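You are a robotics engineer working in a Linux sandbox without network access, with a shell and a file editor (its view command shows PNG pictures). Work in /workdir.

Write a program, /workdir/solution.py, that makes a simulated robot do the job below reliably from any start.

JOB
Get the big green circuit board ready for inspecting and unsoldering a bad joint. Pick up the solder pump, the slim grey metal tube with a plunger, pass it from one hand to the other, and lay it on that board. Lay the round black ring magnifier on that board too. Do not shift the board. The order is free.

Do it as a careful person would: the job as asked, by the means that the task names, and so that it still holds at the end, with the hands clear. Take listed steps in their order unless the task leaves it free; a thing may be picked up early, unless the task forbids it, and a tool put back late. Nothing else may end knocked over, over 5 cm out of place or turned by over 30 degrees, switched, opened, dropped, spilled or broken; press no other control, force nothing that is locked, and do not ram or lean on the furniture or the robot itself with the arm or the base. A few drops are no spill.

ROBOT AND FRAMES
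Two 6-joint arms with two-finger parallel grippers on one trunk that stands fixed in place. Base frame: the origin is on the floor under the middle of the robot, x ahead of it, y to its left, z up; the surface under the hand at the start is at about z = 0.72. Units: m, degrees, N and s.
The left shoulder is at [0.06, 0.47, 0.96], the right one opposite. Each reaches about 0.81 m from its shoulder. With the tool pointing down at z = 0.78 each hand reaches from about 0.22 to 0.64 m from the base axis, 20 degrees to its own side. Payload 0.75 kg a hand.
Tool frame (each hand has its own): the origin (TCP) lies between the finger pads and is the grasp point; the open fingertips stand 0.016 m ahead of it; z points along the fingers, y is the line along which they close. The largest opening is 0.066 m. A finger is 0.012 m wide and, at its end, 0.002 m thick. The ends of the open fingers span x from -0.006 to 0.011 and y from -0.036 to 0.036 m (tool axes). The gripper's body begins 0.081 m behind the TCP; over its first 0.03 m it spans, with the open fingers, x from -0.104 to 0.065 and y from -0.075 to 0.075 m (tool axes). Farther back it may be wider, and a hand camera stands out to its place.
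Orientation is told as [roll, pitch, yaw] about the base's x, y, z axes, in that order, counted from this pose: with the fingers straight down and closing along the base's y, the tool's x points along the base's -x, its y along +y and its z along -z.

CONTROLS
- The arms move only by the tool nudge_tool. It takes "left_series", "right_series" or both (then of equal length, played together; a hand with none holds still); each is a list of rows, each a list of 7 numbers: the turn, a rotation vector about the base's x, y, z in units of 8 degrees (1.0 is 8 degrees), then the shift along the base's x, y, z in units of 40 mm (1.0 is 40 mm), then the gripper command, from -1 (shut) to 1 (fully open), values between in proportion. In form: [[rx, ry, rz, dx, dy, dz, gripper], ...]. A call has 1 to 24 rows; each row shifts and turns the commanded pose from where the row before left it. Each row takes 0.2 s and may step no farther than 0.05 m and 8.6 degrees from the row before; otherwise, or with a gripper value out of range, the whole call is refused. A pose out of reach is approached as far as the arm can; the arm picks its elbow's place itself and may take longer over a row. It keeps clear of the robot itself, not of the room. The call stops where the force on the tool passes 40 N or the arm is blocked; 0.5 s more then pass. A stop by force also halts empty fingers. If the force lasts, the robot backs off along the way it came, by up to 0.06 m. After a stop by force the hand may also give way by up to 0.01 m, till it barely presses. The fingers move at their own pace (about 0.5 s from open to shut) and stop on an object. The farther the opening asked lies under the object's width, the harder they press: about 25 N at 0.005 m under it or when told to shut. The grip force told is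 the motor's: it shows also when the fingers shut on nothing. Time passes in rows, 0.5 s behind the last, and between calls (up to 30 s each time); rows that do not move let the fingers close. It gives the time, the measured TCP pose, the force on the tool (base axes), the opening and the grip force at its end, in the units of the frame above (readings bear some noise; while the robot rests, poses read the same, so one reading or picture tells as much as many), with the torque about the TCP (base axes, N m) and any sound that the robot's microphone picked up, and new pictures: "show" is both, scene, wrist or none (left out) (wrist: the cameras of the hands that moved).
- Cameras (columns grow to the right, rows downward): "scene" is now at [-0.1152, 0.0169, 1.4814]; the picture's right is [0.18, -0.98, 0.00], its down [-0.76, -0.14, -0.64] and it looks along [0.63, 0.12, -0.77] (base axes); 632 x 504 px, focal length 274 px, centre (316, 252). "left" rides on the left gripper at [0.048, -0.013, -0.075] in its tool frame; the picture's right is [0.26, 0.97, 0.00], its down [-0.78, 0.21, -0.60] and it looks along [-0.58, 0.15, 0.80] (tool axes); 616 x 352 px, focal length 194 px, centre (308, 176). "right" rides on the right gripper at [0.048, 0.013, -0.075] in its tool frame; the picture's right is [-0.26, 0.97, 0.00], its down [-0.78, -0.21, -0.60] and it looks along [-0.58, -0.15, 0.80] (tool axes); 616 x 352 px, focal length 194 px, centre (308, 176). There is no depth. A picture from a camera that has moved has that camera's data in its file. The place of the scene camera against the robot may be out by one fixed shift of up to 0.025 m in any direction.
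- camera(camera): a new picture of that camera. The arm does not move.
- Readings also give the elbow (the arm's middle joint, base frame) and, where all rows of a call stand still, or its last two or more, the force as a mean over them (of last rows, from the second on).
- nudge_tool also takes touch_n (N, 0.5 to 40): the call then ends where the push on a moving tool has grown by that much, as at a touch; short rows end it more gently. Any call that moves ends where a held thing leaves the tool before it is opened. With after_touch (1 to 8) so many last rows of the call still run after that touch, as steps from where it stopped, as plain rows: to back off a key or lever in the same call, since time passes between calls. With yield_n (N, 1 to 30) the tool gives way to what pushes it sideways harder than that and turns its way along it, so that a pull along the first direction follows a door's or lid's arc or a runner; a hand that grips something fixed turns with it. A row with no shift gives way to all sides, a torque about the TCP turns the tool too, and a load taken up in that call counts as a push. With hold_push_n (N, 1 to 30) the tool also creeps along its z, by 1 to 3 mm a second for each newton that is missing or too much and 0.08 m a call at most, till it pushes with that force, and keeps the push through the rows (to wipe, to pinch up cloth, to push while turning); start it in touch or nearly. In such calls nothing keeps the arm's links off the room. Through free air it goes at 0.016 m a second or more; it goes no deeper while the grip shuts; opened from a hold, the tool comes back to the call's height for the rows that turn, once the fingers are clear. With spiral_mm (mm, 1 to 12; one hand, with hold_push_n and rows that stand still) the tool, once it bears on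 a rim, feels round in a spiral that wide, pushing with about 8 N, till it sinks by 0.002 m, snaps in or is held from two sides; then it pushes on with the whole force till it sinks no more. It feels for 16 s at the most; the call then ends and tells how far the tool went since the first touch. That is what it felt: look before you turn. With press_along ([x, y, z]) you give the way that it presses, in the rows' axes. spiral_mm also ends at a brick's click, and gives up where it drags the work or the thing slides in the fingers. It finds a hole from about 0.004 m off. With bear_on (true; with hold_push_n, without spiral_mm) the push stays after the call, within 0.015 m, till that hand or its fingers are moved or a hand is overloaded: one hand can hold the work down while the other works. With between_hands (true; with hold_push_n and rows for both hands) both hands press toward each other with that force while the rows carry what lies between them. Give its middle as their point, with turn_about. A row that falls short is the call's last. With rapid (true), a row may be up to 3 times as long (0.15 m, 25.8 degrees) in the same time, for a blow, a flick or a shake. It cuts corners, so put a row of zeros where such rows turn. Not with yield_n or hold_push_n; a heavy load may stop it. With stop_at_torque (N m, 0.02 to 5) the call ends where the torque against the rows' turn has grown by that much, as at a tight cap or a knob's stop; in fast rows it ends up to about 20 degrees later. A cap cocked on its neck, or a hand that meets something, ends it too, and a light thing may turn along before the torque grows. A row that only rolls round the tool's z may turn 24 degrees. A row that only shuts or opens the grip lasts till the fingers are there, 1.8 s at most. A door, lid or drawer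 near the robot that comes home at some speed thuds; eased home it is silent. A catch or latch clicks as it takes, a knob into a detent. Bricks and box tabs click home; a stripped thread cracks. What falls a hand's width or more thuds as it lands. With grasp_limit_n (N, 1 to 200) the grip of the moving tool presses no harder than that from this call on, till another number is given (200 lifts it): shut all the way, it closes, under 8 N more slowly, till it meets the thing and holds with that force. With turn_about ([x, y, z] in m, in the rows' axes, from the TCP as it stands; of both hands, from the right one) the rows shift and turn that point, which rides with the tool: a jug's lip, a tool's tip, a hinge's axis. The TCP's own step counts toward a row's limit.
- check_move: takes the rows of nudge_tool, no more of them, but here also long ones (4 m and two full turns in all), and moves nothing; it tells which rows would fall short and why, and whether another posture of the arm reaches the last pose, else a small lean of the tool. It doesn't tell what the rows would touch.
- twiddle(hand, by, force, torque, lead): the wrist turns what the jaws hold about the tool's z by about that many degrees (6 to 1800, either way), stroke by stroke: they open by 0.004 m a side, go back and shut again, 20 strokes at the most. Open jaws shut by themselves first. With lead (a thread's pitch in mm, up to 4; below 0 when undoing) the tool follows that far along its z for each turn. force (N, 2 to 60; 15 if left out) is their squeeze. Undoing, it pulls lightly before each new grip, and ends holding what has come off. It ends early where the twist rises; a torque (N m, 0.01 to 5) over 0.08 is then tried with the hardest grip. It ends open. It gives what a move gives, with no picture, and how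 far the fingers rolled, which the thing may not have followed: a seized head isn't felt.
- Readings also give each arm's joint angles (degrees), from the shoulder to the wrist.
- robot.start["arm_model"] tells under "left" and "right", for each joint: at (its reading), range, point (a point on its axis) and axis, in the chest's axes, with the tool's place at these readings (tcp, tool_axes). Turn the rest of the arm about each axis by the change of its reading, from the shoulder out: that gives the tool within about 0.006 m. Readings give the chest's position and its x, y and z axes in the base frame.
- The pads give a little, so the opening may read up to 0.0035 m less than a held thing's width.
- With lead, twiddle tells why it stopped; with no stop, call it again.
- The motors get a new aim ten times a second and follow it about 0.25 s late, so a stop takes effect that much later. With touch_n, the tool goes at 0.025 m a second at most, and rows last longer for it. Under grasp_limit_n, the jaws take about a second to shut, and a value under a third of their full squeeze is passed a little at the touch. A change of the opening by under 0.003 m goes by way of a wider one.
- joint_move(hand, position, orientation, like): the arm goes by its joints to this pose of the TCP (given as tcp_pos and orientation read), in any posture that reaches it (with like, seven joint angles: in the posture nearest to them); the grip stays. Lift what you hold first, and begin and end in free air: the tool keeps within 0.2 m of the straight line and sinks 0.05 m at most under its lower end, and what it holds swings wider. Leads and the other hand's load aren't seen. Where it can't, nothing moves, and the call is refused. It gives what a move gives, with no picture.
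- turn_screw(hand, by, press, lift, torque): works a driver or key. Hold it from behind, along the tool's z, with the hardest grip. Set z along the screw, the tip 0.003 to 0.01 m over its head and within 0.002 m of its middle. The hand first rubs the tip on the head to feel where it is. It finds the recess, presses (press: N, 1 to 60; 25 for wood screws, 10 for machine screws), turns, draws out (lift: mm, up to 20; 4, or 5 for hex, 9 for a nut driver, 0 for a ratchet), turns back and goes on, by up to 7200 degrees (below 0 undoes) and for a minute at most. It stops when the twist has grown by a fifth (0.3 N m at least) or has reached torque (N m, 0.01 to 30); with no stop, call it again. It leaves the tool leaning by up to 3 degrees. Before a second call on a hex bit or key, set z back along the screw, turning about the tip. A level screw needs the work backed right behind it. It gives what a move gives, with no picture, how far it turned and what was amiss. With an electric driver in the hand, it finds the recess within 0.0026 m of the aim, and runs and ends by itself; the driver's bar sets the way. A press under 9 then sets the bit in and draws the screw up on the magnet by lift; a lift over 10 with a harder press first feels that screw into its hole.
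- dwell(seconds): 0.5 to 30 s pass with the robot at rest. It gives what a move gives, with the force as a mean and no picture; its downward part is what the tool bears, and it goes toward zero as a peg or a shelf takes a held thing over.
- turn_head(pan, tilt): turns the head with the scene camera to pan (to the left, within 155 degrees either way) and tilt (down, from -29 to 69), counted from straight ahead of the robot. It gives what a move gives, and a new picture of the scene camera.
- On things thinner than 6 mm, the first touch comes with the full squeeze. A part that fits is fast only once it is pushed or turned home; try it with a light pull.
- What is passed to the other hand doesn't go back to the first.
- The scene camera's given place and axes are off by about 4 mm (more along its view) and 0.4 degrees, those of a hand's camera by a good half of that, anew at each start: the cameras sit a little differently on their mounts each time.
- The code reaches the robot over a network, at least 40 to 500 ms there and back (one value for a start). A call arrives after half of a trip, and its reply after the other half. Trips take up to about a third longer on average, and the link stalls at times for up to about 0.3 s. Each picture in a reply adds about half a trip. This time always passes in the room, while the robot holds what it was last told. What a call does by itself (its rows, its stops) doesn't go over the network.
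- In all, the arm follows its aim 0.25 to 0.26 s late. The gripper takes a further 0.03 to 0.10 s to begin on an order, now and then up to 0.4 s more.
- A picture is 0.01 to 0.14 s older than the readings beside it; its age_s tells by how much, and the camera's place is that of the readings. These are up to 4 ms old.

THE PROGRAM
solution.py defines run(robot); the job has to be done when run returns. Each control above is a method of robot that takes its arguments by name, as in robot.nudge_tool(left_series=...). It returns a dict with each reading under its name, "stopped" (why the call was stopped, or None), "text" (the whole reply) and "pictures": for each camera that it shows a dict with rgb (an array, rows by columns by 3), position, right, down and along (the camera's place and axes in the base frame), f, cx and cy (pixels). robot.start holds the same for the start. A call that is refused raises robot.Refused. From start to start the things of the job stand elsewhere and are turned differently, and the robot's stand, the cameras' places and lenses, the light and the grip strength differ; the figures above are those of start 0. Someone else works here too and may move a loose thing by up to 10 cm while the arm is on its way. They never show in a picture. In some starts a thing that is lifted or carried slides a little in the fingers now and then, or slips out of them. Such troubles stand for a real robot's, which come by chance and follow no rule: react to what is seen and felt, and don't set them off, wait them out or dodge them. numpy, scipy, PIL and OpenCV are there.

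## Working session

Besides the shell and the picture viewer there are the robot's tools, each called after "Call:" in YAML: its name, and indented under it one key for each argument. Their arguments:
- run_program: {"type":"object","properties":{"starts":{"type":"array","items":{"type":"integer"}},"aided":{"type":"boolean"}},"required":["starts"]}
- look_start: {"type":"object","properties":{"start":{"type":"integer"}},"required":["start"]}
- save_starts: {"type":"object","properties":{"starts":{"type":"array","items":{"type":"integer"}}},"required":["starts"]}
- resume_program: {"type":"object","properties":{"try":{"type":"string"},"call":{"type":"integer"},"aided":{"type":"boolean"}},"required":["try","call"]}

Start 0 reads:
clock: 0.0
left_tcp_pos: [0.3779, 0.1783, 0.9617]
left_orientation: [0.5, 0.6, -0.1]
left_ft_force: [0.0, -0.4, 0.2]
left_moment: [-0.03, -0.01, 0.03]
left_gripper_width: 0.0659
left_finger_force: 0.0
left_joint angles: [42.5, 16.6, 0.0, 86.8, 0.0, 77.5, 42.4]
left_elbow: [0.1639, 0.3755, 1.231]
right_tcp_pos: [0.3938, -0.2272, 0.9962]
right_orientation: [-0.5, 0.4, 0.0]
right_ft_force: [-0.5, 0.0, -0.9]
right_moment: [0.09, -0.04, -0.02]
right_gripper_width: 0.066
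right_finger_force: 0.1
right_joint angles: [36.1, 11.6, 0.0, 87.2, -0.1, 81.9, 36.0]
right_elbow: [0.1556, -0.4015, 1.241]
chest position: [-0.0, -0.0, 0.9601]
chest axes: [[1.0, 0.0, 0.0], [0.0, 1.0, 0.0], [0.0, 0.0, 1.0]]
head pan, tilt: [10.4, 50.4]
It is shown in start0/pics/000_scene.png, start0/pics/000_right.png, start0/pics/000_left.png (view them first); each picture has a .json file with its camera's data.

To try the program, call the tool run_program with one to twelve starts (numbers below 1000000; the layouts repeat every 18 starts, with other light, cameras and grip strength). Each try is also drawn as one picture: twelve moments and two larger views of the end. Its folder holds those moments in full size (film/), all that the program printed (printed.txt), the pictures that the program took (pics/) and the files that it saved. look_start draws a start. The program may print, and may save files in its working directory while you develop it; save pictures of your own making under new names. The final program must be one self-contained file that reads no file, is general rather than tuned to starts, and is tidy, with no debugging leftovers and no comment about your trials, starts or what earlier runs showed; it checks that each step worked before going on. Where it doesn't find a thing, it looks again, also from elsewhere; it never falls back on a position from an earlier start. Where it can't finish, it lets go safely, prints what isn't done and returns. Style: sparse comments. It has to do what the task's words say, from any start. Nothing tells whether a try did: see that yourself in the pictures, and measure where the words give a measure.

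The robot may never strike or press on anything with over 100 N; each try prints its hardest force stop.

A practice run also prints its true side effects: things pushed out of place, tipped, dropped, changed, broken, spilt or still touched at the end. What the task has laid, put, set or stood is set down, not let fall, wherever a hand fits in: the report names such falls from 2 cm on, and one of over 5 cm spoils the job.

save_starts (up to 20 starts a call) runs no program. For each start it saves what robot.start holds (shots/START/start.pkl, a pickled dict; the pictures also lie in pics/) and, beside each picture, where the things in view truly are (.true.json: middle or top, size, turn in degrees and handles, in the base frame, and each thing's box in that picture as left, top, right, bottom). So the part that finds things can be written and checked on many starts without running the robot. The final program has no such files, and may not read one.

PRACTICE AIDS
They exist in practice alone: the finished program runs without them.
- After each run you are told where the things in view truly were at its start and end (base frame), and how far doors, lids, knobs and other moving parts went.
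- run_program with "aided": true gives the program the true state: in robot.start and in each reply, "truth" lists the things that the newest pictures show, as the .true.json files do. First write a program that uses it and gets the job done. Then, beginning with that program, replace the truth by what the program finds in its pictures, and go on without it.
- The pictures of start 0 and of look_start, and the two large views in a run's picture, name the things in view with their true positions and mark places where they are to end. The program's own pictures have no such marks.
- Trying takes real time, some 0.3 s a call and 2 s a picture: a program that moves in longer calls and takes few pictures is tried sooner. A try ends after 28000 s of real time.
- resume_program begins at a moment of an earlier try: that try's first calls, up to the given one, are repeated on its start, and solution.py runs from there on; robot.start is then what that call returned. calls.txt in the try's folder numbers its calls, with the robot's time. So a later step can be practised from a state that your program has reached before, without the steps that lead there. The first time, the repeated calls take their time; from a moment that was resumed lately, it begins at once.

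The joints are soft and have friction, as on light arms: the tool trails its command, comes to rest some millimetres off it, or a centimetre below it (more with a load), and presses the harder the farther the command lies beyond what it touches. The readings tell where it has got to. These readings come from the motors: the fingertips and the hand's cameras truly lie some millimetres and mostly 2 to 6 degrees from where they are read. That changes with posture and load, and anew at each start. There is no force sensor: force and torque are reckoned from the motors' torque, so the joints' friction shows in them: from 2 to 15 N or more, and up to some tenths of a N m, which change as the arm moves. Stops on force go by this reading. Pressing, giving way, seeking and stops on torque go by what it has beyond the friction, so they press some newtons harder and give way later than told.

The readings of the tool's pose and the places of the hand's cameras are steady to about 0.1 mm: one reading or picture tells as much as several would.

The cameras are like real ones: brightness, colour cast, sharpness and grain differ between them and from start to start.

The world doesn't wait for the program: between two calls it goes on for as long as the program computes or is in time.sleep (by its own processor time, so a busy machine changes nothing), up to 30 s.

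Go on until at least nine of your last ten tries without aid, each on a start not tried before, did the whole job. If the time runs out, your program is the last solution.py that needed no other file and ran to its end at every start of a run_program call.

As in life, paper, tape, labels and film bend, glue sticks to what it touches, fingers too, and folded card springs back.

```bash
cd /workdir; ls -laR . | head -50; cat start0/pics/*.json; nproc; python3 -c "import sys,cv2,scipy,numpy;print(sys.version,cv2.__version__,scipy.__version__,numpy.__version__)"; pip list 2>/dev/null
```

```text
.:
total 16
drwxr-xr-x  4 agent agent 4096 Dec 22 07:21 .
drwxr-xr-x 22 root  root  4096 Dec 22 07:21 ..
drwxr-xr-x  2 agent agent 4096 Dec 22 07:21 pics
drwxr-xr-x  3 agent agent 4096 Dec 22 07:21 start0

./pics:
total 8
drwxr-xr-x 2 agent agent 4096 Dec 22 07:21 .
drwxr-xr-x 4 agent agent 4096 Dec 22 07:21 ..

./start0:
total 12
drwxr-xr-x 3 agent agent 4096 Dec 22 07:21 .
drwxr-xr-x 4 agent agent 4096 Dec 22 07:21 ..
drwxr-xr-x 2 agent agent 4096 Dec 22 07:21 pics

./start0/pics:
total 1100
drwxr-xr-x 2 agent agent   4096 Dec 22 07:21 .
drwxr-xr-x 3 agent agent   4096 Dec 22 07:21 ..
-rw-r--r-- 1 agent agent    197 Jan  1  1970 000_left.json
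-rw-r--r-- 1 agent agent 309793 Jan  1  1970 000_left.png
-rw-r--r-- 1 agent agent    198 Jan  1  1970 000_right.json
-rw-r--r-- 1 agent agent 321450 Jan  1  1970 000_right.png
-rw-r--r-- 1 agent agent    199 Jan  1  1970 000_scene.json
-rw-r--r-- 1 agent agent 466965 Jan  1  1970 000_scene.png
{"position": [0.3315, 0.1645, 1.0373], "right": [-0.2559, 0.9666, 0.0124], "down": [0.7816, 0.1994, 0.591], "along": [0.5689, 0.1609, -0.8066], "f": 194.3, "cx": 308.0, "cy": 176.0, "age_s": 0.044}{"position": [0.3463, -0.2143, 1.0722], "right": [0.2546, 0.967, -0.009], "down": [0.7808, -0.2001, 0.5918], "along": [0.5706, -0.1577, -0.806], "f": 194.3, "cx": 308.0, "cy": 176.0, "age_s": 0.045}{"position": [-0.1152, 0.0169, 1.4814], "right": [0.1811, -0.9835, 0.0], "down": [-0.7577, -0.1396, -0.6375], "along": [0.6269, 0.1155, -0.7705], "f": 274.5, "cx": 316.0, "cy": 252.0, "age_s": 0.028}2
3.13.15 (main, Aug  5 2026, 12:25:43) [GCC 15.3.0] 4.12.0 1.16.1 2.3.5
```

View /workdir/start0/pics/000_scene.png

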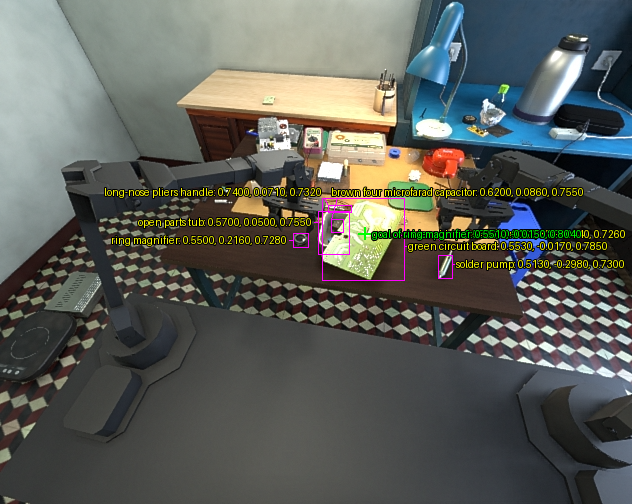

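View /workdir/start0/pics/000_right.png

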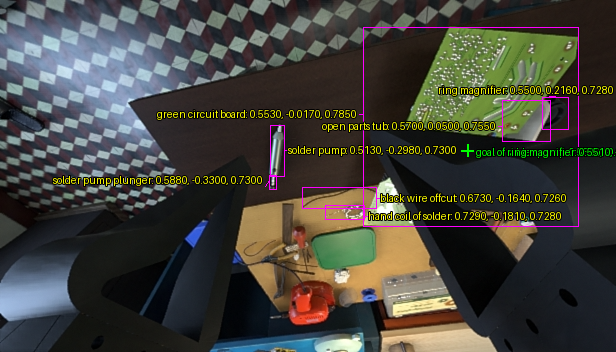

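View /workdir/start0/pics/000_left.png

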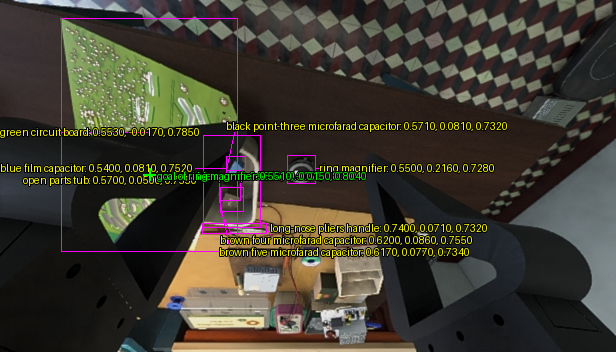

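Call:
save_starts:
  starts: [0,1,2,3,4,5,6,7,8,9,10,11,12,13,14,15,16,17]

```text
shots/0: start.pkl, pics/000_scene.true.json, pics/000_right.true.json, pics/000_left.true.json
shots/1: start.pkl, pics/000_scene.true.json, pics/000_right.true.json, pics/000_left.true.json
shots/2: start.pkl, pics/000_scene.true.json, pics/000_right.true.json, pics/000_left.true.json
shots/3: start.pkl, pics/000_scene.true.json, pics/000_right.true.json, pics/000_left.true.json
shots/4: start.pkl, pics/000_scene.true.json, pics/000_right.true.json, pics/000_left.true.json
shots/5: start.pkl, pics/000_scene.true.json, pics/000_right.true.json, pics/000_left.true.json
shots/6: start.pkl, pics/000_scene.true.json, pics/000_right.true.json, pics/000_left.true.json
shots/7: start.pkl, pics/000_scene.true.json, pics/000_right.true.json, pics/000_left.true.json
shots/8: start.pkl, pics/000_scene.true.json, pics/000_right.true.json, pics/000_left.true.json
shots/9: start.pkl, pics/000_scene.true.json, pics/000_right.true.json, pics/000_left.true.json
shots/10: start.pkl, pics/000_scene.true.json, pics/000_right.true.json, pics/000_left.true.json
shots/11: start.pkl, pics/000_scene.true.json, pics/000_right.true.json, pics/000_left.true.json
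shots/12: start.pkl, pics/000_scene.true.json, pics/000_right.true.json, pics/000_left.true.json
shots/13: start.pkl, pics/000_scene.true.json, pics/000_right.true.json, pics/000_left.true.json
shots/14: start.pkl, pics/000_scene.true.json, pics/000_right.true.json, pics/000_left.true.json
shots/15: start.pkl, pics/000_scene.true.json, pics/000_right.true.json, pics/000_left.true.json
shots/16: start.pkl, pics/000_scene.true.json, pics/000_right.true.json, pics/000_left.true.json
shots/17: start.pkl, pics/000_scene.true.json, pics/000_right.true.json, pics/000_left.true.json
```

```bash
cd /workdir; ls shots/0 shots/0/pics; cat shots/0/pics/000_scene.true.json; echo; cat shots/0/pics/000_right.true.json; echo; python3 -c "
import pickle
s=pickle.load(open('shots/0/start.pkl','rb'))
for k,v in s.items():
    if k!='pictures': print(k,repr(v))
for k,v in s['pictures'].items(): print(k,{a:(b if a!='rgb' else b.shape) for a,b in v.items()})
"
```

```text
shots/0:
pics
start.pkl

shots/0/pics:
000_left.json
000_left.png
000_left.true.json
000_right.json
000_right.png
000_right.true.json
000_scene.json
000_scene.png
000_scene.true.json
{"time_s": 0.0, "things": [{"name": "solder pump", "centre": [0.513, -0.298, 0.73], "size": [0.107, 0.019, 0.02], "yaw": 157.0, "tilt": 0, "foot_top_z": [0.72, 0.74], "box": [438, 255, 452, 278]}, {"name": "green circuit board", "centre": [0.553, -0.017, 0.785], "size": [0.18, 0.35, 0.032], "yaw": -106.0, "tilt": 3, "foot_top_z": [0.762, 0.807], "box": [322, 198, 404, 280]}, {"name": "ring magnifier", "centre": [0.55, 0.216, 0.728], "size": [0.055, 0.06, 0.016], "yaw": -40.0, "tilt": 0, "foot_top_z": [0.72, 0.736], "box": [293, 233, 308, 247]}, {"name": "blue film capacitor", "centre": [0.54, 0.081, 0.752], "size": [0.044, 0.036, 0.018], "yaw":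 -49.0, "tilt": 0, "foot_top_z": [0.743, 0.761]}, {"name": "open parts tub", "centre": [0.57, 0.05, 0.755], "size": [0.176, 0.177, 0.07], "yaw": -90.0, "tilt": 0, "foot_top_z": [0.72, 0.789], "box": [318, 211, 349, 254]}, {"name": "black point-three microfarad capacitor", "centre": [0.571, 0.081, 0.732], "size": [0.04, 0.024, 0.018], "yaw": -87.0, "tilt": 0, "foot_top_z": [0.723, 0.741]}, {"name": "brown four microfarad capacitor", "centre": [0.62, 0.086, 0.755], "size": [0.042, 0.028, 0.02], "yaw": -17.0, "tilt": 0, "foot_top_z": [0.745, 0.765], "box": [331, 219, 343, 232]}, {"name": "brown five microfarad capacitor", "centre": [0.617, 0.077, 0.734], "size": [0.044, 0.03, 0.022], "yaw": -9.0, "tilt": 0, "foot_top_z": [0.723, 0.745]}, {"name": "solder pump plunger", "centre": [0.588, -0.33, 0.73], "moves": "slides", "axis": [-0.92, 0.39, 0.0], "now": -0.0, "shut_open": [0.0, 0.032]}, {"name": "black wire offcut", "centre": [0.673, -0.164, 0.726], "corners": [[0.741, -0.09, 0.726], [0.684, -0.091, 0.726], [0.668, -0.263, 0.726], [0.68, -0.283, 0.726]], "top_z": 0.726, "box": [393, 232, 435, 235]}, {"name": "hand coil of solder", "centre": [0.729, -0.181, 0.728], "size": [0.101, 0.044, 0.008], "yaw": -78.0, "tilt": 0, "foot_top_z": [0.724, 0.732]}, {"name": "long-nose pliers handle", "centre": [0.74, 0.071, 0.732], "moves": "turns", "axis": [0.0, -0.05, -1.0], "pivot": [0.747, 0.111, 0.729], "now": -0.0, "shut_open": [0.0, 32.0], "box": [328, 205, 351, 212]}]}
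{"time_s": 0.0, "things": [{"name": "solder pump", "centre": [0.513, -0.298, 0.73], "size": [0.107, 0.019, 0.02], "yaw": 157.0, "tilt": 0, "foot_top_z": [0.72, 0.74], "box": [270, 125, 284, 176]}, {"name": "green circuit board", "centre": [0.553, -0.017, 0.785], "size": [0.18, 0.35, 0.032], "yaw": -106.0, "tilt": 3, "foot_top_z": [0.762, 0.807], "box": [363, 27, 578, 226]}, {"name": "ring magnifier", "centre": [0.55, 0.216, 0.728], "size": [0.055, 0.06, 0.016], "yaw": -40.0, "tilt": 0, "foot_top_z": [0.72, 0.736], "box": [542, 97, 568, 129]}, {"name": "blue film capacitor", "centre": [0.54, 0.081, 0.752], "size": [0.044, 0.036, 0.018], "yaw": -49.0, "tilt": 0, "foot_top_z": [0.743, 0.761]}, {"name": "open parts tub", "centre": [0.57, 0.05, 0.755], "size": [0.176, 0.177, 0.07], "yaw": -90.0, "tilt": 0, "foot_top_z": [0.72, 0.789], "box": [502, 100, 550, 141]}, {"name": "black point-three microfarad capacitor", "centre": [0.571, 0.081, 0.732], "size": [0.04, 0.024, 0.018], "yaw": -87.0, "tilt": 0, "foot_top_z": [0.723, 0.741]}, {"name": "brown four microfarad capacitor", "centre": [0.62, 0.086, 0.755], "size": [0.042, 0.028, 0.02], "yaw": -17.0, "tilt": 0, "foot_top_z": [0.745, 0.765]}, {"name": "brown five microfarad capacitor", "centre": [0.617, 0.077, 0.734], "size": [0.044, 0.03, 0.022], "yaw": -9.0, "tilt": 0, "foot_top_z": [0.723, 0.745]}, {"name": "solder pump plunger", "centre": [0.588, -0.33, 0.73], "moves": "slides", "axis": [-0.92, 0.39, 0.0], "now": -0.0, "shut_open": [0.0, 0.032], "box": [269, 175, 276, 189]}, {"name": "black wire offcut", "centre": [0.673, -0.164, 0.726], "corners": [[0.741, -0.09, 0.726], [0.684, -0.091, 0.726], [0.668, -0.263, 0.726], [0.68, -0.283, 0.726]], "top_z": 0.726, "box": [302, 187, 376, 208]}, {"name": "hand coil of solder", "centre":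 [0.729, -0.181, 0.728], "size": [0.101, 0.044, 0.008], "yaw": -78.0, "tilt": 0, "foot_top_z": [0.724, 0.732], "box": [325, 205, 364, 219]}, {"name": "long-nose pliers handle", "centre": [0.74, 0.071, 0.732], "moves": "turns", "axis": [0.0, -0.05, -1.0], "pivot": [0.747, 0.111, 0.729], "now": -0.0, "shut_open": [0.0, 32.0]}]}
stopped None
text 'clock: 0.0\nleft_tcp_pos: [0.3779, 0.1783, 0.9617]\nleft_orientation: [0.5, 0.6, -0.1]\nleft_ft_force: [0.0, -0.4, 0.2]\nleft_moment: [-0.03, -0.01, 0.03]\nleft_gripper_width: 0.0659\nleft_finger_force: 0.0\nleft_joint angles: [42.5, 16.6, 0.0, 86.8, 0.0, 77.5, 42.4]\nleft_elbow: [0.1639, 0.3755, 1.231]\nright_tcp_pos: [0.3938, -0.2272, 0.9962]\nright_orientation: [-0.5, 0.4, 0.0]\nright_ft_force: [-0.5, 0.0, -0.9]\nright_moment: [0.09, -0.04, -0.02]\nright_gripper_width: 0.066\nright_finger_force: 0.1\nright_joint angles: [36.1, 11.6, 0.0, 87.2, -0.1, 81.9, 36.0]\nright_elbow: [0.1556, -0.4015, 1.241]\nchest position: [-0.0, -0.0, 0.9601]\nchest axes: [[1.0, 0.0, 0.0], [0.0, 1.0, 0.0], [0.0, 0.0, 1.0]]\nhead pan, tilt: [10.4, 50.4]'
clock 0.0
left_tcp_pos [0.3779, 0.1783, 0.9617]
left_orientation [0.5, 0.6, -0.1]
left_ft_force [0.0, -0.4, 0.2]
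left_moment [-0.03, -0.01, 0.03]
left_gripper_width 0.0659
left_finger_force 0.0
left_joint angles [42.5, 16.6, 0.0, 86.8, 0.0, 77.5, 42.4]
left_elbow [0.1639, 0.3755, 1.231]
right_tcp_pos [0.3938, -0.2272, 0.9962]
right_orientation [-0.5, 0.4, 0.0]
right_ft_force [-0.5, 0.0, -0.9]
right_moment [0.09, -0.04, -0.02]
right_gripper_width 0.066
right_finger_force 0.1
right_joint angles [36.1, 11.6, 0.0, 87.2, -0.1, 81.9, 36.0]
right_elbow [0.1556, -0.4015, 1.241]
chest position [-0.0, -0.0, 0.9601]
chest axes [[1.0, 0.0, 0.0], [0.0, 1.0, 0.0], [0.0, 0.0, 1.0]]
head pan, tilt [10.4, 50.4]
arm_model {'left': {'at': [42.53, 16.55, 0.0, 86.79, 0.01, 77.46, 42.42], 'range': [[-175.0, 175.0], [-104.0, 70.0], [0.0, 0.0], [2.0, 178.0], [-175.0, 175.0], [-105.0, 126.0], [-175.0, 175.0]], 'point': [[0.06, 0.47, -0.048], [0.06, 0.47, 0.0], [0.06, 0.47, 0.0], [0.165, 0.3736, 0.2706], [0.3084, 0.2421, 0.2244], [0.3801, 0.1763, 0.2014], [0.379, 0.1773, 0.0966]], 'axis': [[0.0, 0.0, -1.0], [0.676, 0.7369, 0.0], [0.0, 0.0, 0.0], [0.676, 0.7369, 0.0], [-0.717, 0.6578, 0.2308], [0.676, 0.7369, -0.0002], [0.0105, -0.0094, 0.9999]], 'slides': [False, False, False, False, False, False, False], 'tcp': [0.3781, 0.1782, 0.0016], 'tool_axes': [[-1.0, 0.0011, 0.0098], [0.0012, 1.0, 0.0093], [-0.0097, 0.0094, -0.9999]]}, 'right': {'at': [36.09, 11.61, 0.0, 87.19, -0.1, 81.88, 36.04], 'range': [[-175.0, 175.0], [-104.0, 70.0], [0.0, 0.0], [2.0, 178.0], [-175.0, 175.0], [-105.0, 126.0], [-175.0, 175.0]], 'point': [[0.06, -0.47, -0.0481], [0.06, -0.47, 0.0], [0.06, -0.47, 0.0], [0.1559, -0.4001, 0.2819], [0.3156, -0.2837, 0.2513], [0.3955, -0.2254, 0.236], [0.3946, -0.2263, 0.1313]], 'axis': [[0.0, 0.0, 1.0], [-0.5891, 0.8081, 0.0], [0.0, 0.0, 0.0], [-0.5891, 0.8081, 0.0], [0.7986, 0.5821, -0.153], [-0.5893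, 0.8079, -0.0017], [-0.0086, -0.0084, -0.9999]], 'slides': [False, False, False, False, False, False, False], 'tcp': [0.3938, -0.2271, 0.0363], 'tool_axes': [[-1.0, -0.0004, 0.0078], [-0.0005, 1.0, -0.0084], [-0.0078, -0.0084, -0.9999]]}}
scene {'position': array([-0.1152,  0.0169,  1.4814]), 'right': array([ 0.1811, -0.9835,  0.    ]), 'down': array([-0.7577, -0.1396, -0.6375]), 'along': array([ 0.6269,  0.1155, -0.7705]), 'f': 274.5, 'cx': 316.0, 'cy': 252.0, 'age_s': 0.028, 'rgb': (504, 632, 3)}
right {'position': array([ 0.3463, -0.2143,  1.0722]), 'right': array([ 0.2546,  0.967 , -0.009 ]), 'down': array([ 0.7808, -0.2001,  0.5918]), 'along': array([ 0.5706, -0.1577, -0.806 ]), 'f': 194.3, 'cx': 308.0, 'cy': 176.0, 'age_s': 0.045, 'rgb': (352, 616, 3)}
left {'position': array([0.3315, 0.1645, 1.0373]), 'right': array([-0.2559,  0.9666,  0.0124]), 'down': array([0.7816, 0.1994, 0.591 ]), 'along': array([ 0.5689,  0.1609, -0.8066]), 'f': 194.3, 'cx': 308.0, 'cy': 176.0, 'age_s': 0.044, 'rgb': (352, 616, 3)}
```

```bash
cd /workdir; mkdir -p dev; cat > dev/summ.py <<'E'
import pickle,json,numpy as np
for i in range(18):
    s=pickle.load(open(f'shots/{i}/start.pkl','rb'))
    T={}
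    for c in ('scene','left','right'):
        for t in json.load(open(f'shots/{i}/pics/000_{c}.true.json'))['things']:
            T.setdefault(t['name'],t)
    print(i,'L',s['left_tcp_pos'],s['left_orientation'],'R',s['right_tcp_pos'],s['right_orientation'],'head',s['head pan, tilt'], s['pictures']['scene']['position'],s['pictures']['scene']['f'],s['pictures']['left']['f'], s['pictures']['scene']['rgb'].shape)
    for n in ('solder pump','solder pump plunger','green circuit board','ring magnifier','open parts tub'):
        t=T.get(n)
        if t: print('   ',n,t['centre'],t.get('size'),t.get('yaw'),t.get('tilt'),t.get('foot_top_z'),t.get('axis',''))
        else: print('   ',n,'NOT SEEN')
    print('    others',[ (n,t['centre'][:2]) for n,t in T.items() if n not in ('solder pump','solder pump plunger','green circuit board','ring magnifier','open parts tub') and 'capacitor' not in n])
E
python3 dev/summ.py
python3 - <<'E'
from PIL import Image
for k in range(3):
    W=Image.new('RGB',(632*3,504*2))
    for j in range(6):
        W.paste(Image.open(f'/workdir/shots/{k*6+j}/pics/000_scene.png'),(632*(j%3),504*(j//3)))
    W.save(f'/workdir/dev/m{k}.png')
E
```

```text
0 L [0.3779, 0.1783, 0.9617] [0.5, 0.6, -0.1] R [0.3938, -0.2272, 0.9962] [-0.5, 0.4, 0.0] head [10.4, 50.4] [-0.1152  0.0169  1.4814] 274.5 194.3 (504, 632, 3)
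    solder pump [0.513, -0.298, 0.73] [0.107, 0.019, 0.02] 157.0 0 [0.72, 0.74] 
    solder pump plunger [0.588, -0.33, 0.73] None None None None [-0.92, 0.39, 0.0]
    green circuit board [0.553, -0.017, 0.785] [0.18, 0.35, 0.032] -106.0 3 [0.762, 0.807] 
    ring magnifier [0.55, 0.216, 0.728] [0.055, 0.06, 0.016] -40.0 0 [0.72, 0.736] 
    open parts tub [0.57, 0.05, 0.755] [0.176, 0.177, 0.07] -90.0 0 [0.72, 0.789] 
    others [('black wire offcut', [0.673, -0.164]), ('hand coil of solder', [0.729, -0.181]), ('long-nose pliers handle', [0.74, 0.071])]
1 L [0.3309, 0.1269, 1.0305] [0.5, 0.5, -0.1] R [0.368, -0.1984, 1.0121] [-0.4, 0.5, 0.0] head [11.9, 52.7] [-0.1186  0.0187  1.4777] 322.7 194.3 (504, 632, 3)
    solder pump [0.406, -0.175, 0.73] [0.107, 0.019, 0.02] 145.0 0 [0.72, 0.74] 
    solder pump plunger [0.473, -0.221, 0.73] None None None None [-0.82, 0.57, 0.0]
    green circuit board [0.453, -0.067, 0.785] [0.18, 0.35, 0.032] -106.0 3 [0.762, 0.807] 
    ring magnifier [0.431, 0.282, 0.728] [0.055, 0.06, 0.016] -118.0 0 [0.72, 0.736] 
    open parts tub [0.47, 0.0, 0.755] [0.176, 0.177, 0.07] -90.0 0 [0.72, 0.789] 
    others [('solder pump button', [0.437, -0.197]), ('black wire offcut', [0.573, -0.214]), ('hand coil of solder', [0.629, -0.231]), ('red screwdriver', [0.763, -0.368]), ('long-nose pliers handle', [0.64, 0.021])]
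2 L [0.396, 0.2023, 1.0073] [0.5, 0.4, -0.1] R [0.3878, -0.1554, 0.9456] [-0.6, 0.5, 0.0] head [-6.1, 55.2] [-0.1205 -0.0092  1.4739] 311.4 194.3 (504, 632, 3)
    solder pump [0.551, -0.239, 0.73] [0.107, 0.019, 0.02] -76.0 0 [0.72, 0.74] 
    solder pump plunger [0.531, -0.159, 0.73] None None None None [0.24, -0.97, 0.0]
    green circuit board [0.503, -0.017, 0.785] [0.18, 0.35, 0.032] -106.0 3 [0.762, 0.807] 
    ring magnifier [0.409, 0.306, 0.728] [0.055, 0.06, 0.016] -143.0 0 [0.72, 0.736] 
    open parts tub [0.52, 0.05, 0.755] [0.176, 0.177, 0.07] -90.0 0 [0.72, 0.789] 
    others [('solder pump button', [0.542, -0.201]), ('black wire offcut', [0.623, -0.164]), ('hand coil of solder', [0.679, -0.181]), ('long-nose pliers handle', [0.69, 0.071]), ('red screwdriver', [0.813, -0.318]), ('rusty flat file', [0.715, -0.344]), ('long-nose pliers', [0.704, 0.083])]
3 L [0.3507, 0.0527, 1.0192] [0.8, 0.4, -0.1] R [0.3557, -0.2196, 1.028] [-0.4, 0.4, 0.1] head [0.8, 44.2] [-1.0620e-01  1.4000e-03  1.4919e+00] 325.3 194.3 (504, 632, 3)
    solder pump [0.457, -0.361, 0.73] [0.107, 0.019, 0.02] 112.0 0 [0.72, 0.74] 
    solder pump plunger [0.488, -0.436, 0.73] None None None None [-0.37, 0.93, 0.0]
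    green circuit board [0.503, -0.067, 0.785] [0.18, 0.35, 0.032] -106.0 3 [0.762, 0.807] 
    ring magnifier [0.385, 0.158, 0.728] [0.055, 0.06, 0.016] -149.0 0 [0.72, 0.736] 
    open parts tub [0.52, 0.0, 0.755] [0.176, 0.177, 0.07] -90.0 0 [0.72, 0.789] 
    others [('solder pump button', [0.472, -0.396]), ('black wire offcut', [0.623, -0.214]), ('hand coil of solder', [0.679, -0.231]), ('long-nose pliers handle', [0.69, 0.021])]
4 L [0.3387, 0.1021, 0.995] [0.5, 0.4, 0.0] R [0.371, -0.1918, 0.9858] [-0.4, 0.6, 0.0] head [7.3, 49.5] [-0.1132  0.012   1.4829] 263.3 194.3 (504, 632, 3)
    solder pump [0.51, -0.215, 0.73] [0.107, 0.019, 0.02] -112.0 0 [0.72, 0.74] 
    solder pump plunger NOT SEEN
    green circuit board [0.503, -0.067, 0.785] [0.18, 0.35, 0.032] -106.0 3 [0.762, 0.807] 
    ring magnifier [0.548, 0.157, 0.728] [0.055, 0.06, 0.016] -5.0 0 [0.72, 0.736] 
    open parts tub [0.52, 0.0, 0.755] [0.176, 0.177, 0.07] -90.0 0 [0.72, 0.789] 
    others [('black wire offcut', [0.623, -0.214]), ('hand coil of solder', [0.679, -0.231])]
5 L [0.3495, 0.0557, 0.9906] [0.8, 0.5, 0.0] R [0.4149, -0.3349, 0.9521] [-0.2, 0.5, 0.1] head [3.9, 60.5] [-0.1281  0.0054  1.4662] 248.8 194.3 (504, 632, 3)
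    solder pump [0.423, -0.365, 0.73] [0.107, 0.019, 0.02] 32.0 0 [0.72, 0.74] 
    solder pump plunger [0.354, -0.409, 0.73] None None None None [0.85, 0.53, 0.0]
    green circuit board [0.503, -0.067, 0.785] [0.18, 0.35, 0.032] -106.0 3 [0.762, 0.807] 
    ring magnifier [0.399, 0.165, 0.728] [0.055, 0.06, 0.016] 69.0 0 [0.72, 0.736] 
    open parts tub [0.52, 0.0, 0.755] [0.176, 0.177, 0.07] -90.0 0 [0.72, 0.789] 
    others [('solder pump button', [0.39, -0.386]), ('black wire offcut', [0.623, -0.214]), ('hand coil of solder', [0.679, -0.231]), ('rusty flat file', [0.715, -0.394]), ('red screwdriver', [0.813, -0.368]), ('long-nose pliers handle', [0.69, 0.021]), ('terminal strip', [0.777, -0.381])]
6 L [0.3465, 0.0737, 0.9643] [0.6, 0.5, -0.1] R [0.3878, -0.3211, 1.0466] [-0.2, 0.5, 0.1] head [-18.7, 41.9] [-0.1092 -0.033   1.496 ] 237.7 194.3 (504, 632, 3)
    solder pump [0.41, -0.261, 0.73] [0.107, 0.019, 0.02] 168.0 0 [0.72, 0.74] 
    solder pump plunger [0.49, -0.278, 0.73] None None None None [-0.98, 0.21, 0.0]
    green circuit board [0.453, -0.117, 0.785] [0.18, 0.35, 0.032] -106.0 3 [0.762, 0.807] 
    ring magnifier [0.474, 0.143, 0.728] [0.055, 0.06, 0.016] -173.0 0 [0.72, 0.736] 
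    open parts tub [0.47, -0.05, 0.755] [0.176, 0.177, 0.07] -90.0 0 [0.72, 0.789] 
    others [('solder pump button', [0.448, -0.269]), ('black wire offcut', [0.573, -0.264]), ('long-nose pliers handle', [0.64, -0.029]), ('hand coil of solder', [0.629, -0.281]), ('long-nose pliers', [0.654, -0.017]), ('red test lead', [0.713, 0.082]), ('red screwdriver', [0.763, -0.418]), ('black test lead', [0.716, 0.099])]
7 L [0.3505, 0.0481, 0.9806] [0.7, 0.5, 0.0] R [0.3476, -0.2327, 1.0193] [-0.3, 0.4, 0.1] head [-1.2, 43.3] [-0.1052 -0.0021  1.4935] 253.2 194.3 (504, 632, 3)
    solder pump [0.489, -0.446, 0.73] [0.107, 0.019, 0.02] -13.0 0 [0.72, 0.74] 
    solder pump plunger [0.41, -0.429, 0.73] None None None None [0.98, -0.22, 0.0]
    green circuit board [0.453, -0.117, 0.785] [0.18, 0.35, 0.032] -106.0 3 [0.762, 0.807] 
    ring magnifier [0.342, 0.231, 0.728] [0.055, 0.06, 0.016] -118.0 0 [0.72, 0.736] 
    open parts tub [0.47, -0.05, 0.755] [0.176, 0.177, 0.07] -90.0 0 [0.72, 0.789] 
    others [('black wire offcut', [0.573, -0.264]), ('long-nose pliers handle', [0.64, -0.029]), ('hand coil of solder', [0.629, -0.281]), ('long-nose pliers', [0.654, -0.017]), ('red test lead', [0.713, 0.082]), ('black test lead', [0.716, 0.098])]
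8 L [0.3344, 0.1171, 1.0309] [0.6, 0.4, 0.0] R [0.3259, -0.7173, 1.0227] [1.5, 1.6, 0.0] head [10.4, 41.6] [-0.1052  0.0187  1.4965] 280.7 194.3 (504, 632, 3)
    solder pump [0.603, -0.379, 0.73] [0.107, 0.019, 0.02] -89.0 0 [0.72, 0.74] 
    solder pump plunger NOT SEEN
    green circuit board [0.553, -0.017, 0.785] [0.18, 0.35, 0.032] -106.0 3 [0.762, 0.807] 
    ring magnifier [0.502, 0.401, 0.728] [0.055, 0.06, 0.016] -41.0 0 [0.72, 0.736] 
    open parts tub [0.57, 0.05, 0.755] [0.176, 0.177, 0.07] -90.0 0 [0.72, 0.789] 
    others []
9 L [0.3935, 0.1415, 0.9631] [0.6, 0.5, 0.0] R [0.3753, -0.1833, 0.9692] [-0.4, 0.5, 0.1] head [4.6, 61.4] [-0.1296  0.0063  1.4649] 243.9 194.3 (504, 632, 3)
    solder pump [0.363, -0.208, 0.73] [0.107, 0.019, 0.02] 16.0 0 [0.72, 0.74] 
    solder pump plunger [0.285, -0.231, 0.73] None None None None [0.96, 0.28, 0.0]
    green circuit board [0.453, -0.067, 0.785] [0.18, 0.35, 0.032] -106.0 3 [0.762, 0.807] 
    ring magnifier [0.394, 0.148, 0.728] [0.055, 0.06, 0.016] 119.0 0 [0.72, 0.736] 
    open parts tub [0.47, 0.0, 0.755] [0.176, 0.177, 0.07] -90.0 0 [0.72, 0.789] 
    others [('solder pump button', [0.326, -0.219]), ('black wire offcut', [0.573, -0.214]), ('hand coil of solder', [0.629, -0.231]), ('long-nose pliers handle', [0.64, 0.021])]
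10 L [0.3923, 0.1443, 0.9476] [0.5, 0.5, -0.1] R [0.3731, -0.188, 0.9566] [-0.4, 0.3, 0.2] head [10.2, 52.0] [-0.1171  0.0161  1.4789] 251.4 194.3 (504, 632, 3)
    solder pump [0.54, -0.214, 0.73] [0.107, 0.019, 0.02] 173.0 0 [0.72, 0.741] 
    solder pump plunger [0.621, -0.223, 0.731] None None None None [-0.99, 0.12, -0.01]
    green circuit board [0.503, -0.067, 0.785] [0.18, 0.35, 0.032] -106.0 3 [0.762, 0.807] 
    ring magnifier [0.355, 0.245, 0.728] [0.055, 0.06, 0.016] -141.0 0 [0.72, 0.736] 
    open parts tub [0.52, 0.0, 0.755] [0.176, 0.177, 0.07] -90.0 0 [0.72, 0.789] 
    others [('black wire offcut', [0.623, -0.214]), ('hand coil of solder', [0.679, -0.231]), ('long-nose pliers handle', [0.69, 0.021]), ('long-nose pliers', [0.704, 0.033]), ('red test lead', [0.763, 0.132]), ('black test lead', [0.766, 0.149])]
11 L [0.3971, 0.132, 0.9739] [0.5, 0.5, 0.0] R [0.3885, -0.1547, 0.9478] [-0.5, 0.3, 0.1] head [-3.3, 45.8] [-0.1082 -0.0056  1.4891] 308.7 194.3 (504, 632, 3)
    solder pump [0.43, -0.333, 0.73] [0.107, 0.019, 0.02] 98.0 0 [0.72, 0.74] 
    solder pump plunger [0.441, -0.414, 0.73] None None None None [-0.14, 0.99, 0.0]
    green circuit board [0.503, -0.067, 0.785] [0.18, 0.35, 0.032] -106.0 3 [0.762, 0.807] 
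    ring magnifier [0.483, 0.4, 0.728] [0.055, 0.06, 0.016] -2.0 0 [0.72, 0.736] 
    open parts tub [0.52, 0.0, 0.755] [0.176, 0.177, 0.07] -90.0 0 [0.72, 0.789] 
    others [('black wire offcut', [0.623, -0.214]), ('hand coil of solder', [0.679, -0.231]), ('long-nose pliers handle', [0.69, 0.021]), ('long-nose pliers', [0.704, 0.033]), ('red test lead', [0.763, 0.132]), ('black test lead', [0.766, 0.149]), ('black test probe', [0.776, 0.209])]
12 L [0.3879, 0.1556, 0.9693] [0.6, 0.6, -0.1] R [0.4555, -0.3102, 0.9457] [-0.4, 0.6, 0.0] head [3.4, 59.5] [-0.1266  0.0049  1.4676] 274.1 194.3 (504, 632, 3)
    solder pump [0.416, -0.325, 0.73] [0.107, 0.019, 0.02] 14.0 0 [0.72, 0.74] 
    solder pump plunger NOT SEEN
    green circuit board [0.503, -0.067, 0.785] [0.18, 0.35, 0.032] -106.0 3 [0.762, 0.807] 
    ring magnifier [0.392, 0.286, 0.728] [0.055, 0.06, 0.016] -27.0 0 [0.72, 0.736] 
    open parts tub [0.52, 0.0, 0.755] [0.176, 0.177, 0.07] -90.0 0 [0.72, 0.789] 
    others [('solder pump button', [0.379, -0.335]), ('black wire offcut', [0.623, -0.214]), ('hand coil of solder', [0.679, -0.231]), ('red screwdriver', [0.813, -0.368]), ('rusty flat file', [0.715, -0.394]), ('terminal strip', [0.777, -0.381]), ('long-nose pliers handle', [0.69, 0.021])]
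13 L [0.3492, 0.057, 1.0247] [0.7, 0.4, -0.1] R [0.4259, -0.2916, 0.9456] [-0.3, 0.5, 0.1] head [-3.4, 50.1] [-0.1134 -0.0056  1.4819] 314.1 194.3 (504, 632, 3)
    solder pump [0.397, -0.382, 0.73] [0.107, 0.019, 0.02] 125.0 0 [0.72, 0.74] 
    solder pump plunger [0.445, -0.448, 0.73] None None None None [-0.58, 0.82, 0.0]
    green circuit board [0.503, -0.117, 0.785] [0.18, 0.35, 0.032] -106.0 3 [0.762, 0.807] 
    ring magnifier [0.503, 0.127, 0.728] [0.055, 0.06, 0.016] 140.0 0 [0.72, 0.736] 
    open parts tub [0.52, -0.05, 0.755] [0.176, 0.177, 0.07] -90.0 0 [0.72, 0.789] 
    others [('solder pump button', [0.419, -0.413]), ('black wire offcut', [0.623, -0.264]), ('hand coil of solder', [0.679, -0.281]), ('red screwdriver', [0.813, -0.418]), ('rusty flat file', [0.715, -0.444]), ('long-nose pliers handle', [0.69, -0.029])]
14 L [0.3943, 0.1385, 0.9597] [0.5, 0.5, -0.1] R [0.3653, -0.2033, 1.0013] [-0.4, 0.5, 0.0] head [9.1, 45.1] [-0.1085  0.0157  1.4904] 259.2 194.3 (504, 632, 3)
    solder pump [0.511, -0.26, 0.73] [0.107, 0.019, 0.02] -10.0 0 [0.72, 0.74] 
    solder pump plunger [0.43, -0.246, 0.73] None None None None [0.99, -0.17, 0.0]
    green circuit board [0.553, -0.067, 0.785] [0.18, 0.35, 0.032] -106.0 3 [0.762, 0.807] 
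    ring magnifier [0.526, 0.378, 0.728] [0.055, 0.06, 0.016] 115.0 0 [0.72, 0.736] 
    open parts tub [0.57, 0.0, 0.755] [0.176, 0.177, 0.07] -90.0 0 [0.72, 0.789] 
    others [('black wire offcut', [0.673, -0.214]), ('long-nose pliers handle', [0.74, 0.021]), ('long-nose pliers', [0.754, 0.033])]
15 L [0.3312, 0.1261, 1.0272] [0.6, 0.4, 0.0] R [0.3774, -0.1788, 0.9493] [-0.5, 0.5, 0.1] head [7.8, 52.5] [-0.1173  0.0123  1.478 ] 282.0 194.3 (504, 632, 3)
    solder pump [0.462, -0.215, 0.73] [0.107, 0.019, 0.02] 10.0 0 [0.72, 0.74] 
    solder pump plunger [0.381, -0.229, 0.73] None None None None [0.98, 0.18, 0.0]
    green circuit board [0.503, -0.017, 0.785] [0.18, 0.35, 0.032] -106.0 3 [0.762, 0.807] 
    ring magnifier [0.521, 0.269, 0.728] [0.055, 0.06, 0.016] -61.0 0 [0.72, 0.736] 
    open parts tub [0.52, 0.05, 0.755] [0.176, 0.177, 0.07] -90.0 0 [0.72, 0.789] 
    others [('black wire offcut', [0.623, -0.164]), ('hand coil of solder', [0.679, -0.181]), ('red screwdriver', [0.813, -0.318]), ('rusty flat file', [0.715, -0.344])]
16 L [0.3416, 0.0933, 0.9959] [0.6, 0.4, -0.1] R [0.3565, -0.2189, 0.9888] [-0.5, 0.5, 0.1] head [-12.4, 56.1] [-0.1234 -0.0184  1.4725] 288.9 194.3 (504, 632, 3)
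    solder pump [0.457, -0.402, 0.73] [0.107, 0.019, 0.02] 153.0 0 [0.72, 0.74] 
    solder pump plunger NOT SEEN
    green circuit board [0.503, -0.067, 0.785] [0.18, 0.35, 0.032] -106.0 3 [0.762, 0.807] 
    ring magnifier [0.531, 0.153, 0.728] [0.055, 0.06, 0.016] 25.0 0 [0.72, 0.736] 
    open parts tub [0.52, 0.0, 0.755] [0.176, 0.177, 0.07] -90.0 0 [0.72, 0.789] 
    others [('black wire offcut', [0.623, -0.214]), ('hand coil of solder', [0.679, -0.231]), ('long-nose pliers handle', [0.69, 0.021])]
17 L [0.329, 0.1314, 1.0131] [0.5, 0.4, -0.1] R [0.3659, -0.2028, 1.0118] [-0.4, 0.4, 0.1] head [-7.6, 59.7] [-0.1275 -0.0106  1.4672] 266.3 194.3 (504, 632, 3)
    solder pump [0.46, -0.376, 0.73] [0.107, 0.019, 0.02] -31.0 0 [0.72, 0.74] 
    solder pump plunger [0.39, -0.335, 0.73] None None None None [0.86, -0.51, 0.0]
    green circuit board [0.503, -0.067, 0.785] [0.18, 0.35, 0.032] -106.0 3 [0.762, 0.807] 
    ring magnifier [0.429, 0.334, 0.728] [0.055, 0.06, 0.016] -44.0 0 [0.72, 0.736] 
    open parts tub [0.52, 0.0, 0.755] [0.176, 0.177, 0.07] -90.0 0 [0.72, 0.789] 
    others [('black wire offcut', [0.623, -0.214]), ('hand coil of solder', [0.679, -0.231])]
```

View /workdir/dev/m0.png

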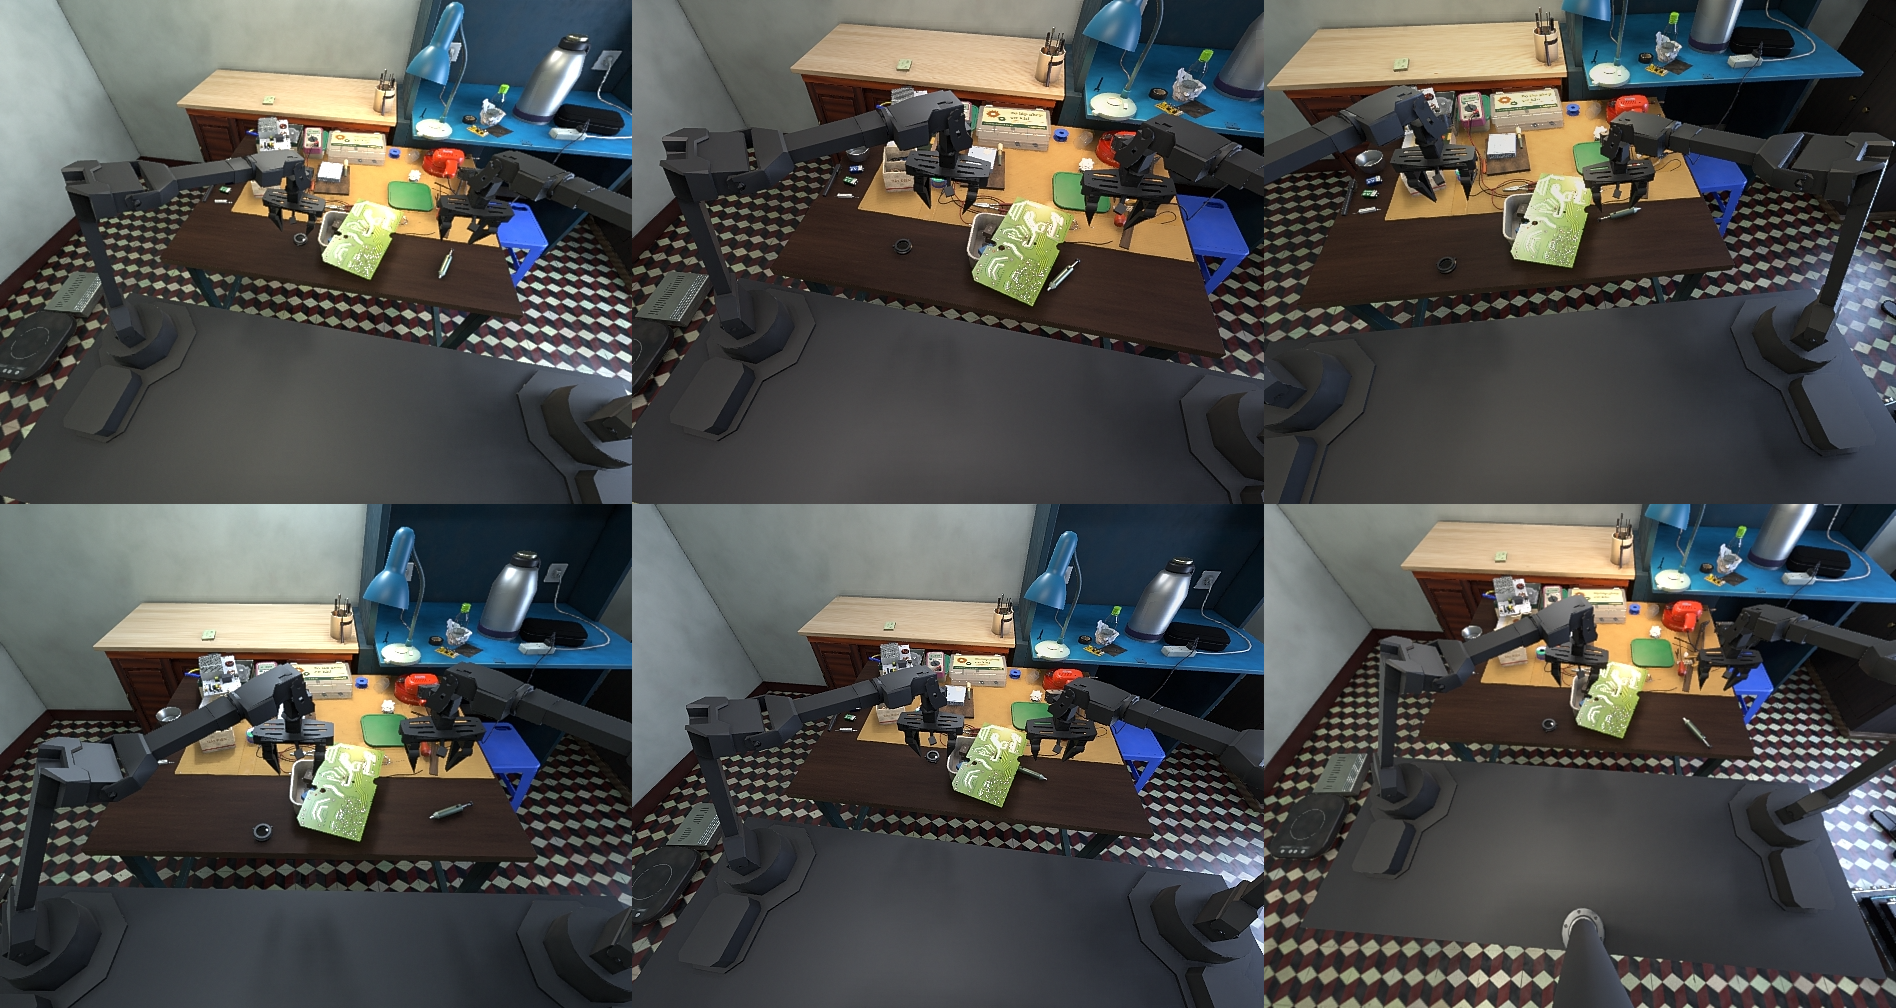

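```bash
cd /workdir; python3 - <<'E'
from PIL import Image
import pickle,numpy as np,cv2
def ortho(p,z,x0,x1,y0,y1,res):
    xs=np.arange(x1,x0,-res); ys=np.arange(y1,y0,-res)
    X,Y=np.meshgrid(xs,ys,indexing='ij')
    P=np.stack([X,Y,np.full_like(X,z)],-1)-p['position']
    d=P@p['along']; u=P@p['right']/d*p['f']+p['cx']; v=P@p['down']/d*p['f']+p['cy']
    return cv2.remap(p['rgb'],(u-.5).astype('f4'),(v-.5).astype('f4'),cv2.INTER_CUBIC)
ims=[]
for i in range(18):
    s=pickle.load(open(f'shots/{i}/start.pkl','rb'))
    o=ortho(s['pictures']['scene'],0.73,0.2,0.8,-0.62,0.62,0.002)
    cv2.putText(o,str(i),(5,20),0,0.7,(255,255,0),2)
    ims.append(o)
Image.fromarray(np.vstack([np.hstack(ims[k*3:k*3+3]) for k in range(6)])).save('dev/o.png')
ims=[]
for i in (1,2,4,10,9,6):
    s=pickle.load(open(f'shots/{i}/start.pkl','rb'))
    ims.append(np.hstack([s['pictures']['left']['rgb'],s['pictures']['right']['rgb']]))
Image.fromarray(np.vstack(ims[:4])).save('dev/w.png')
E
```

```text
(no output)
```

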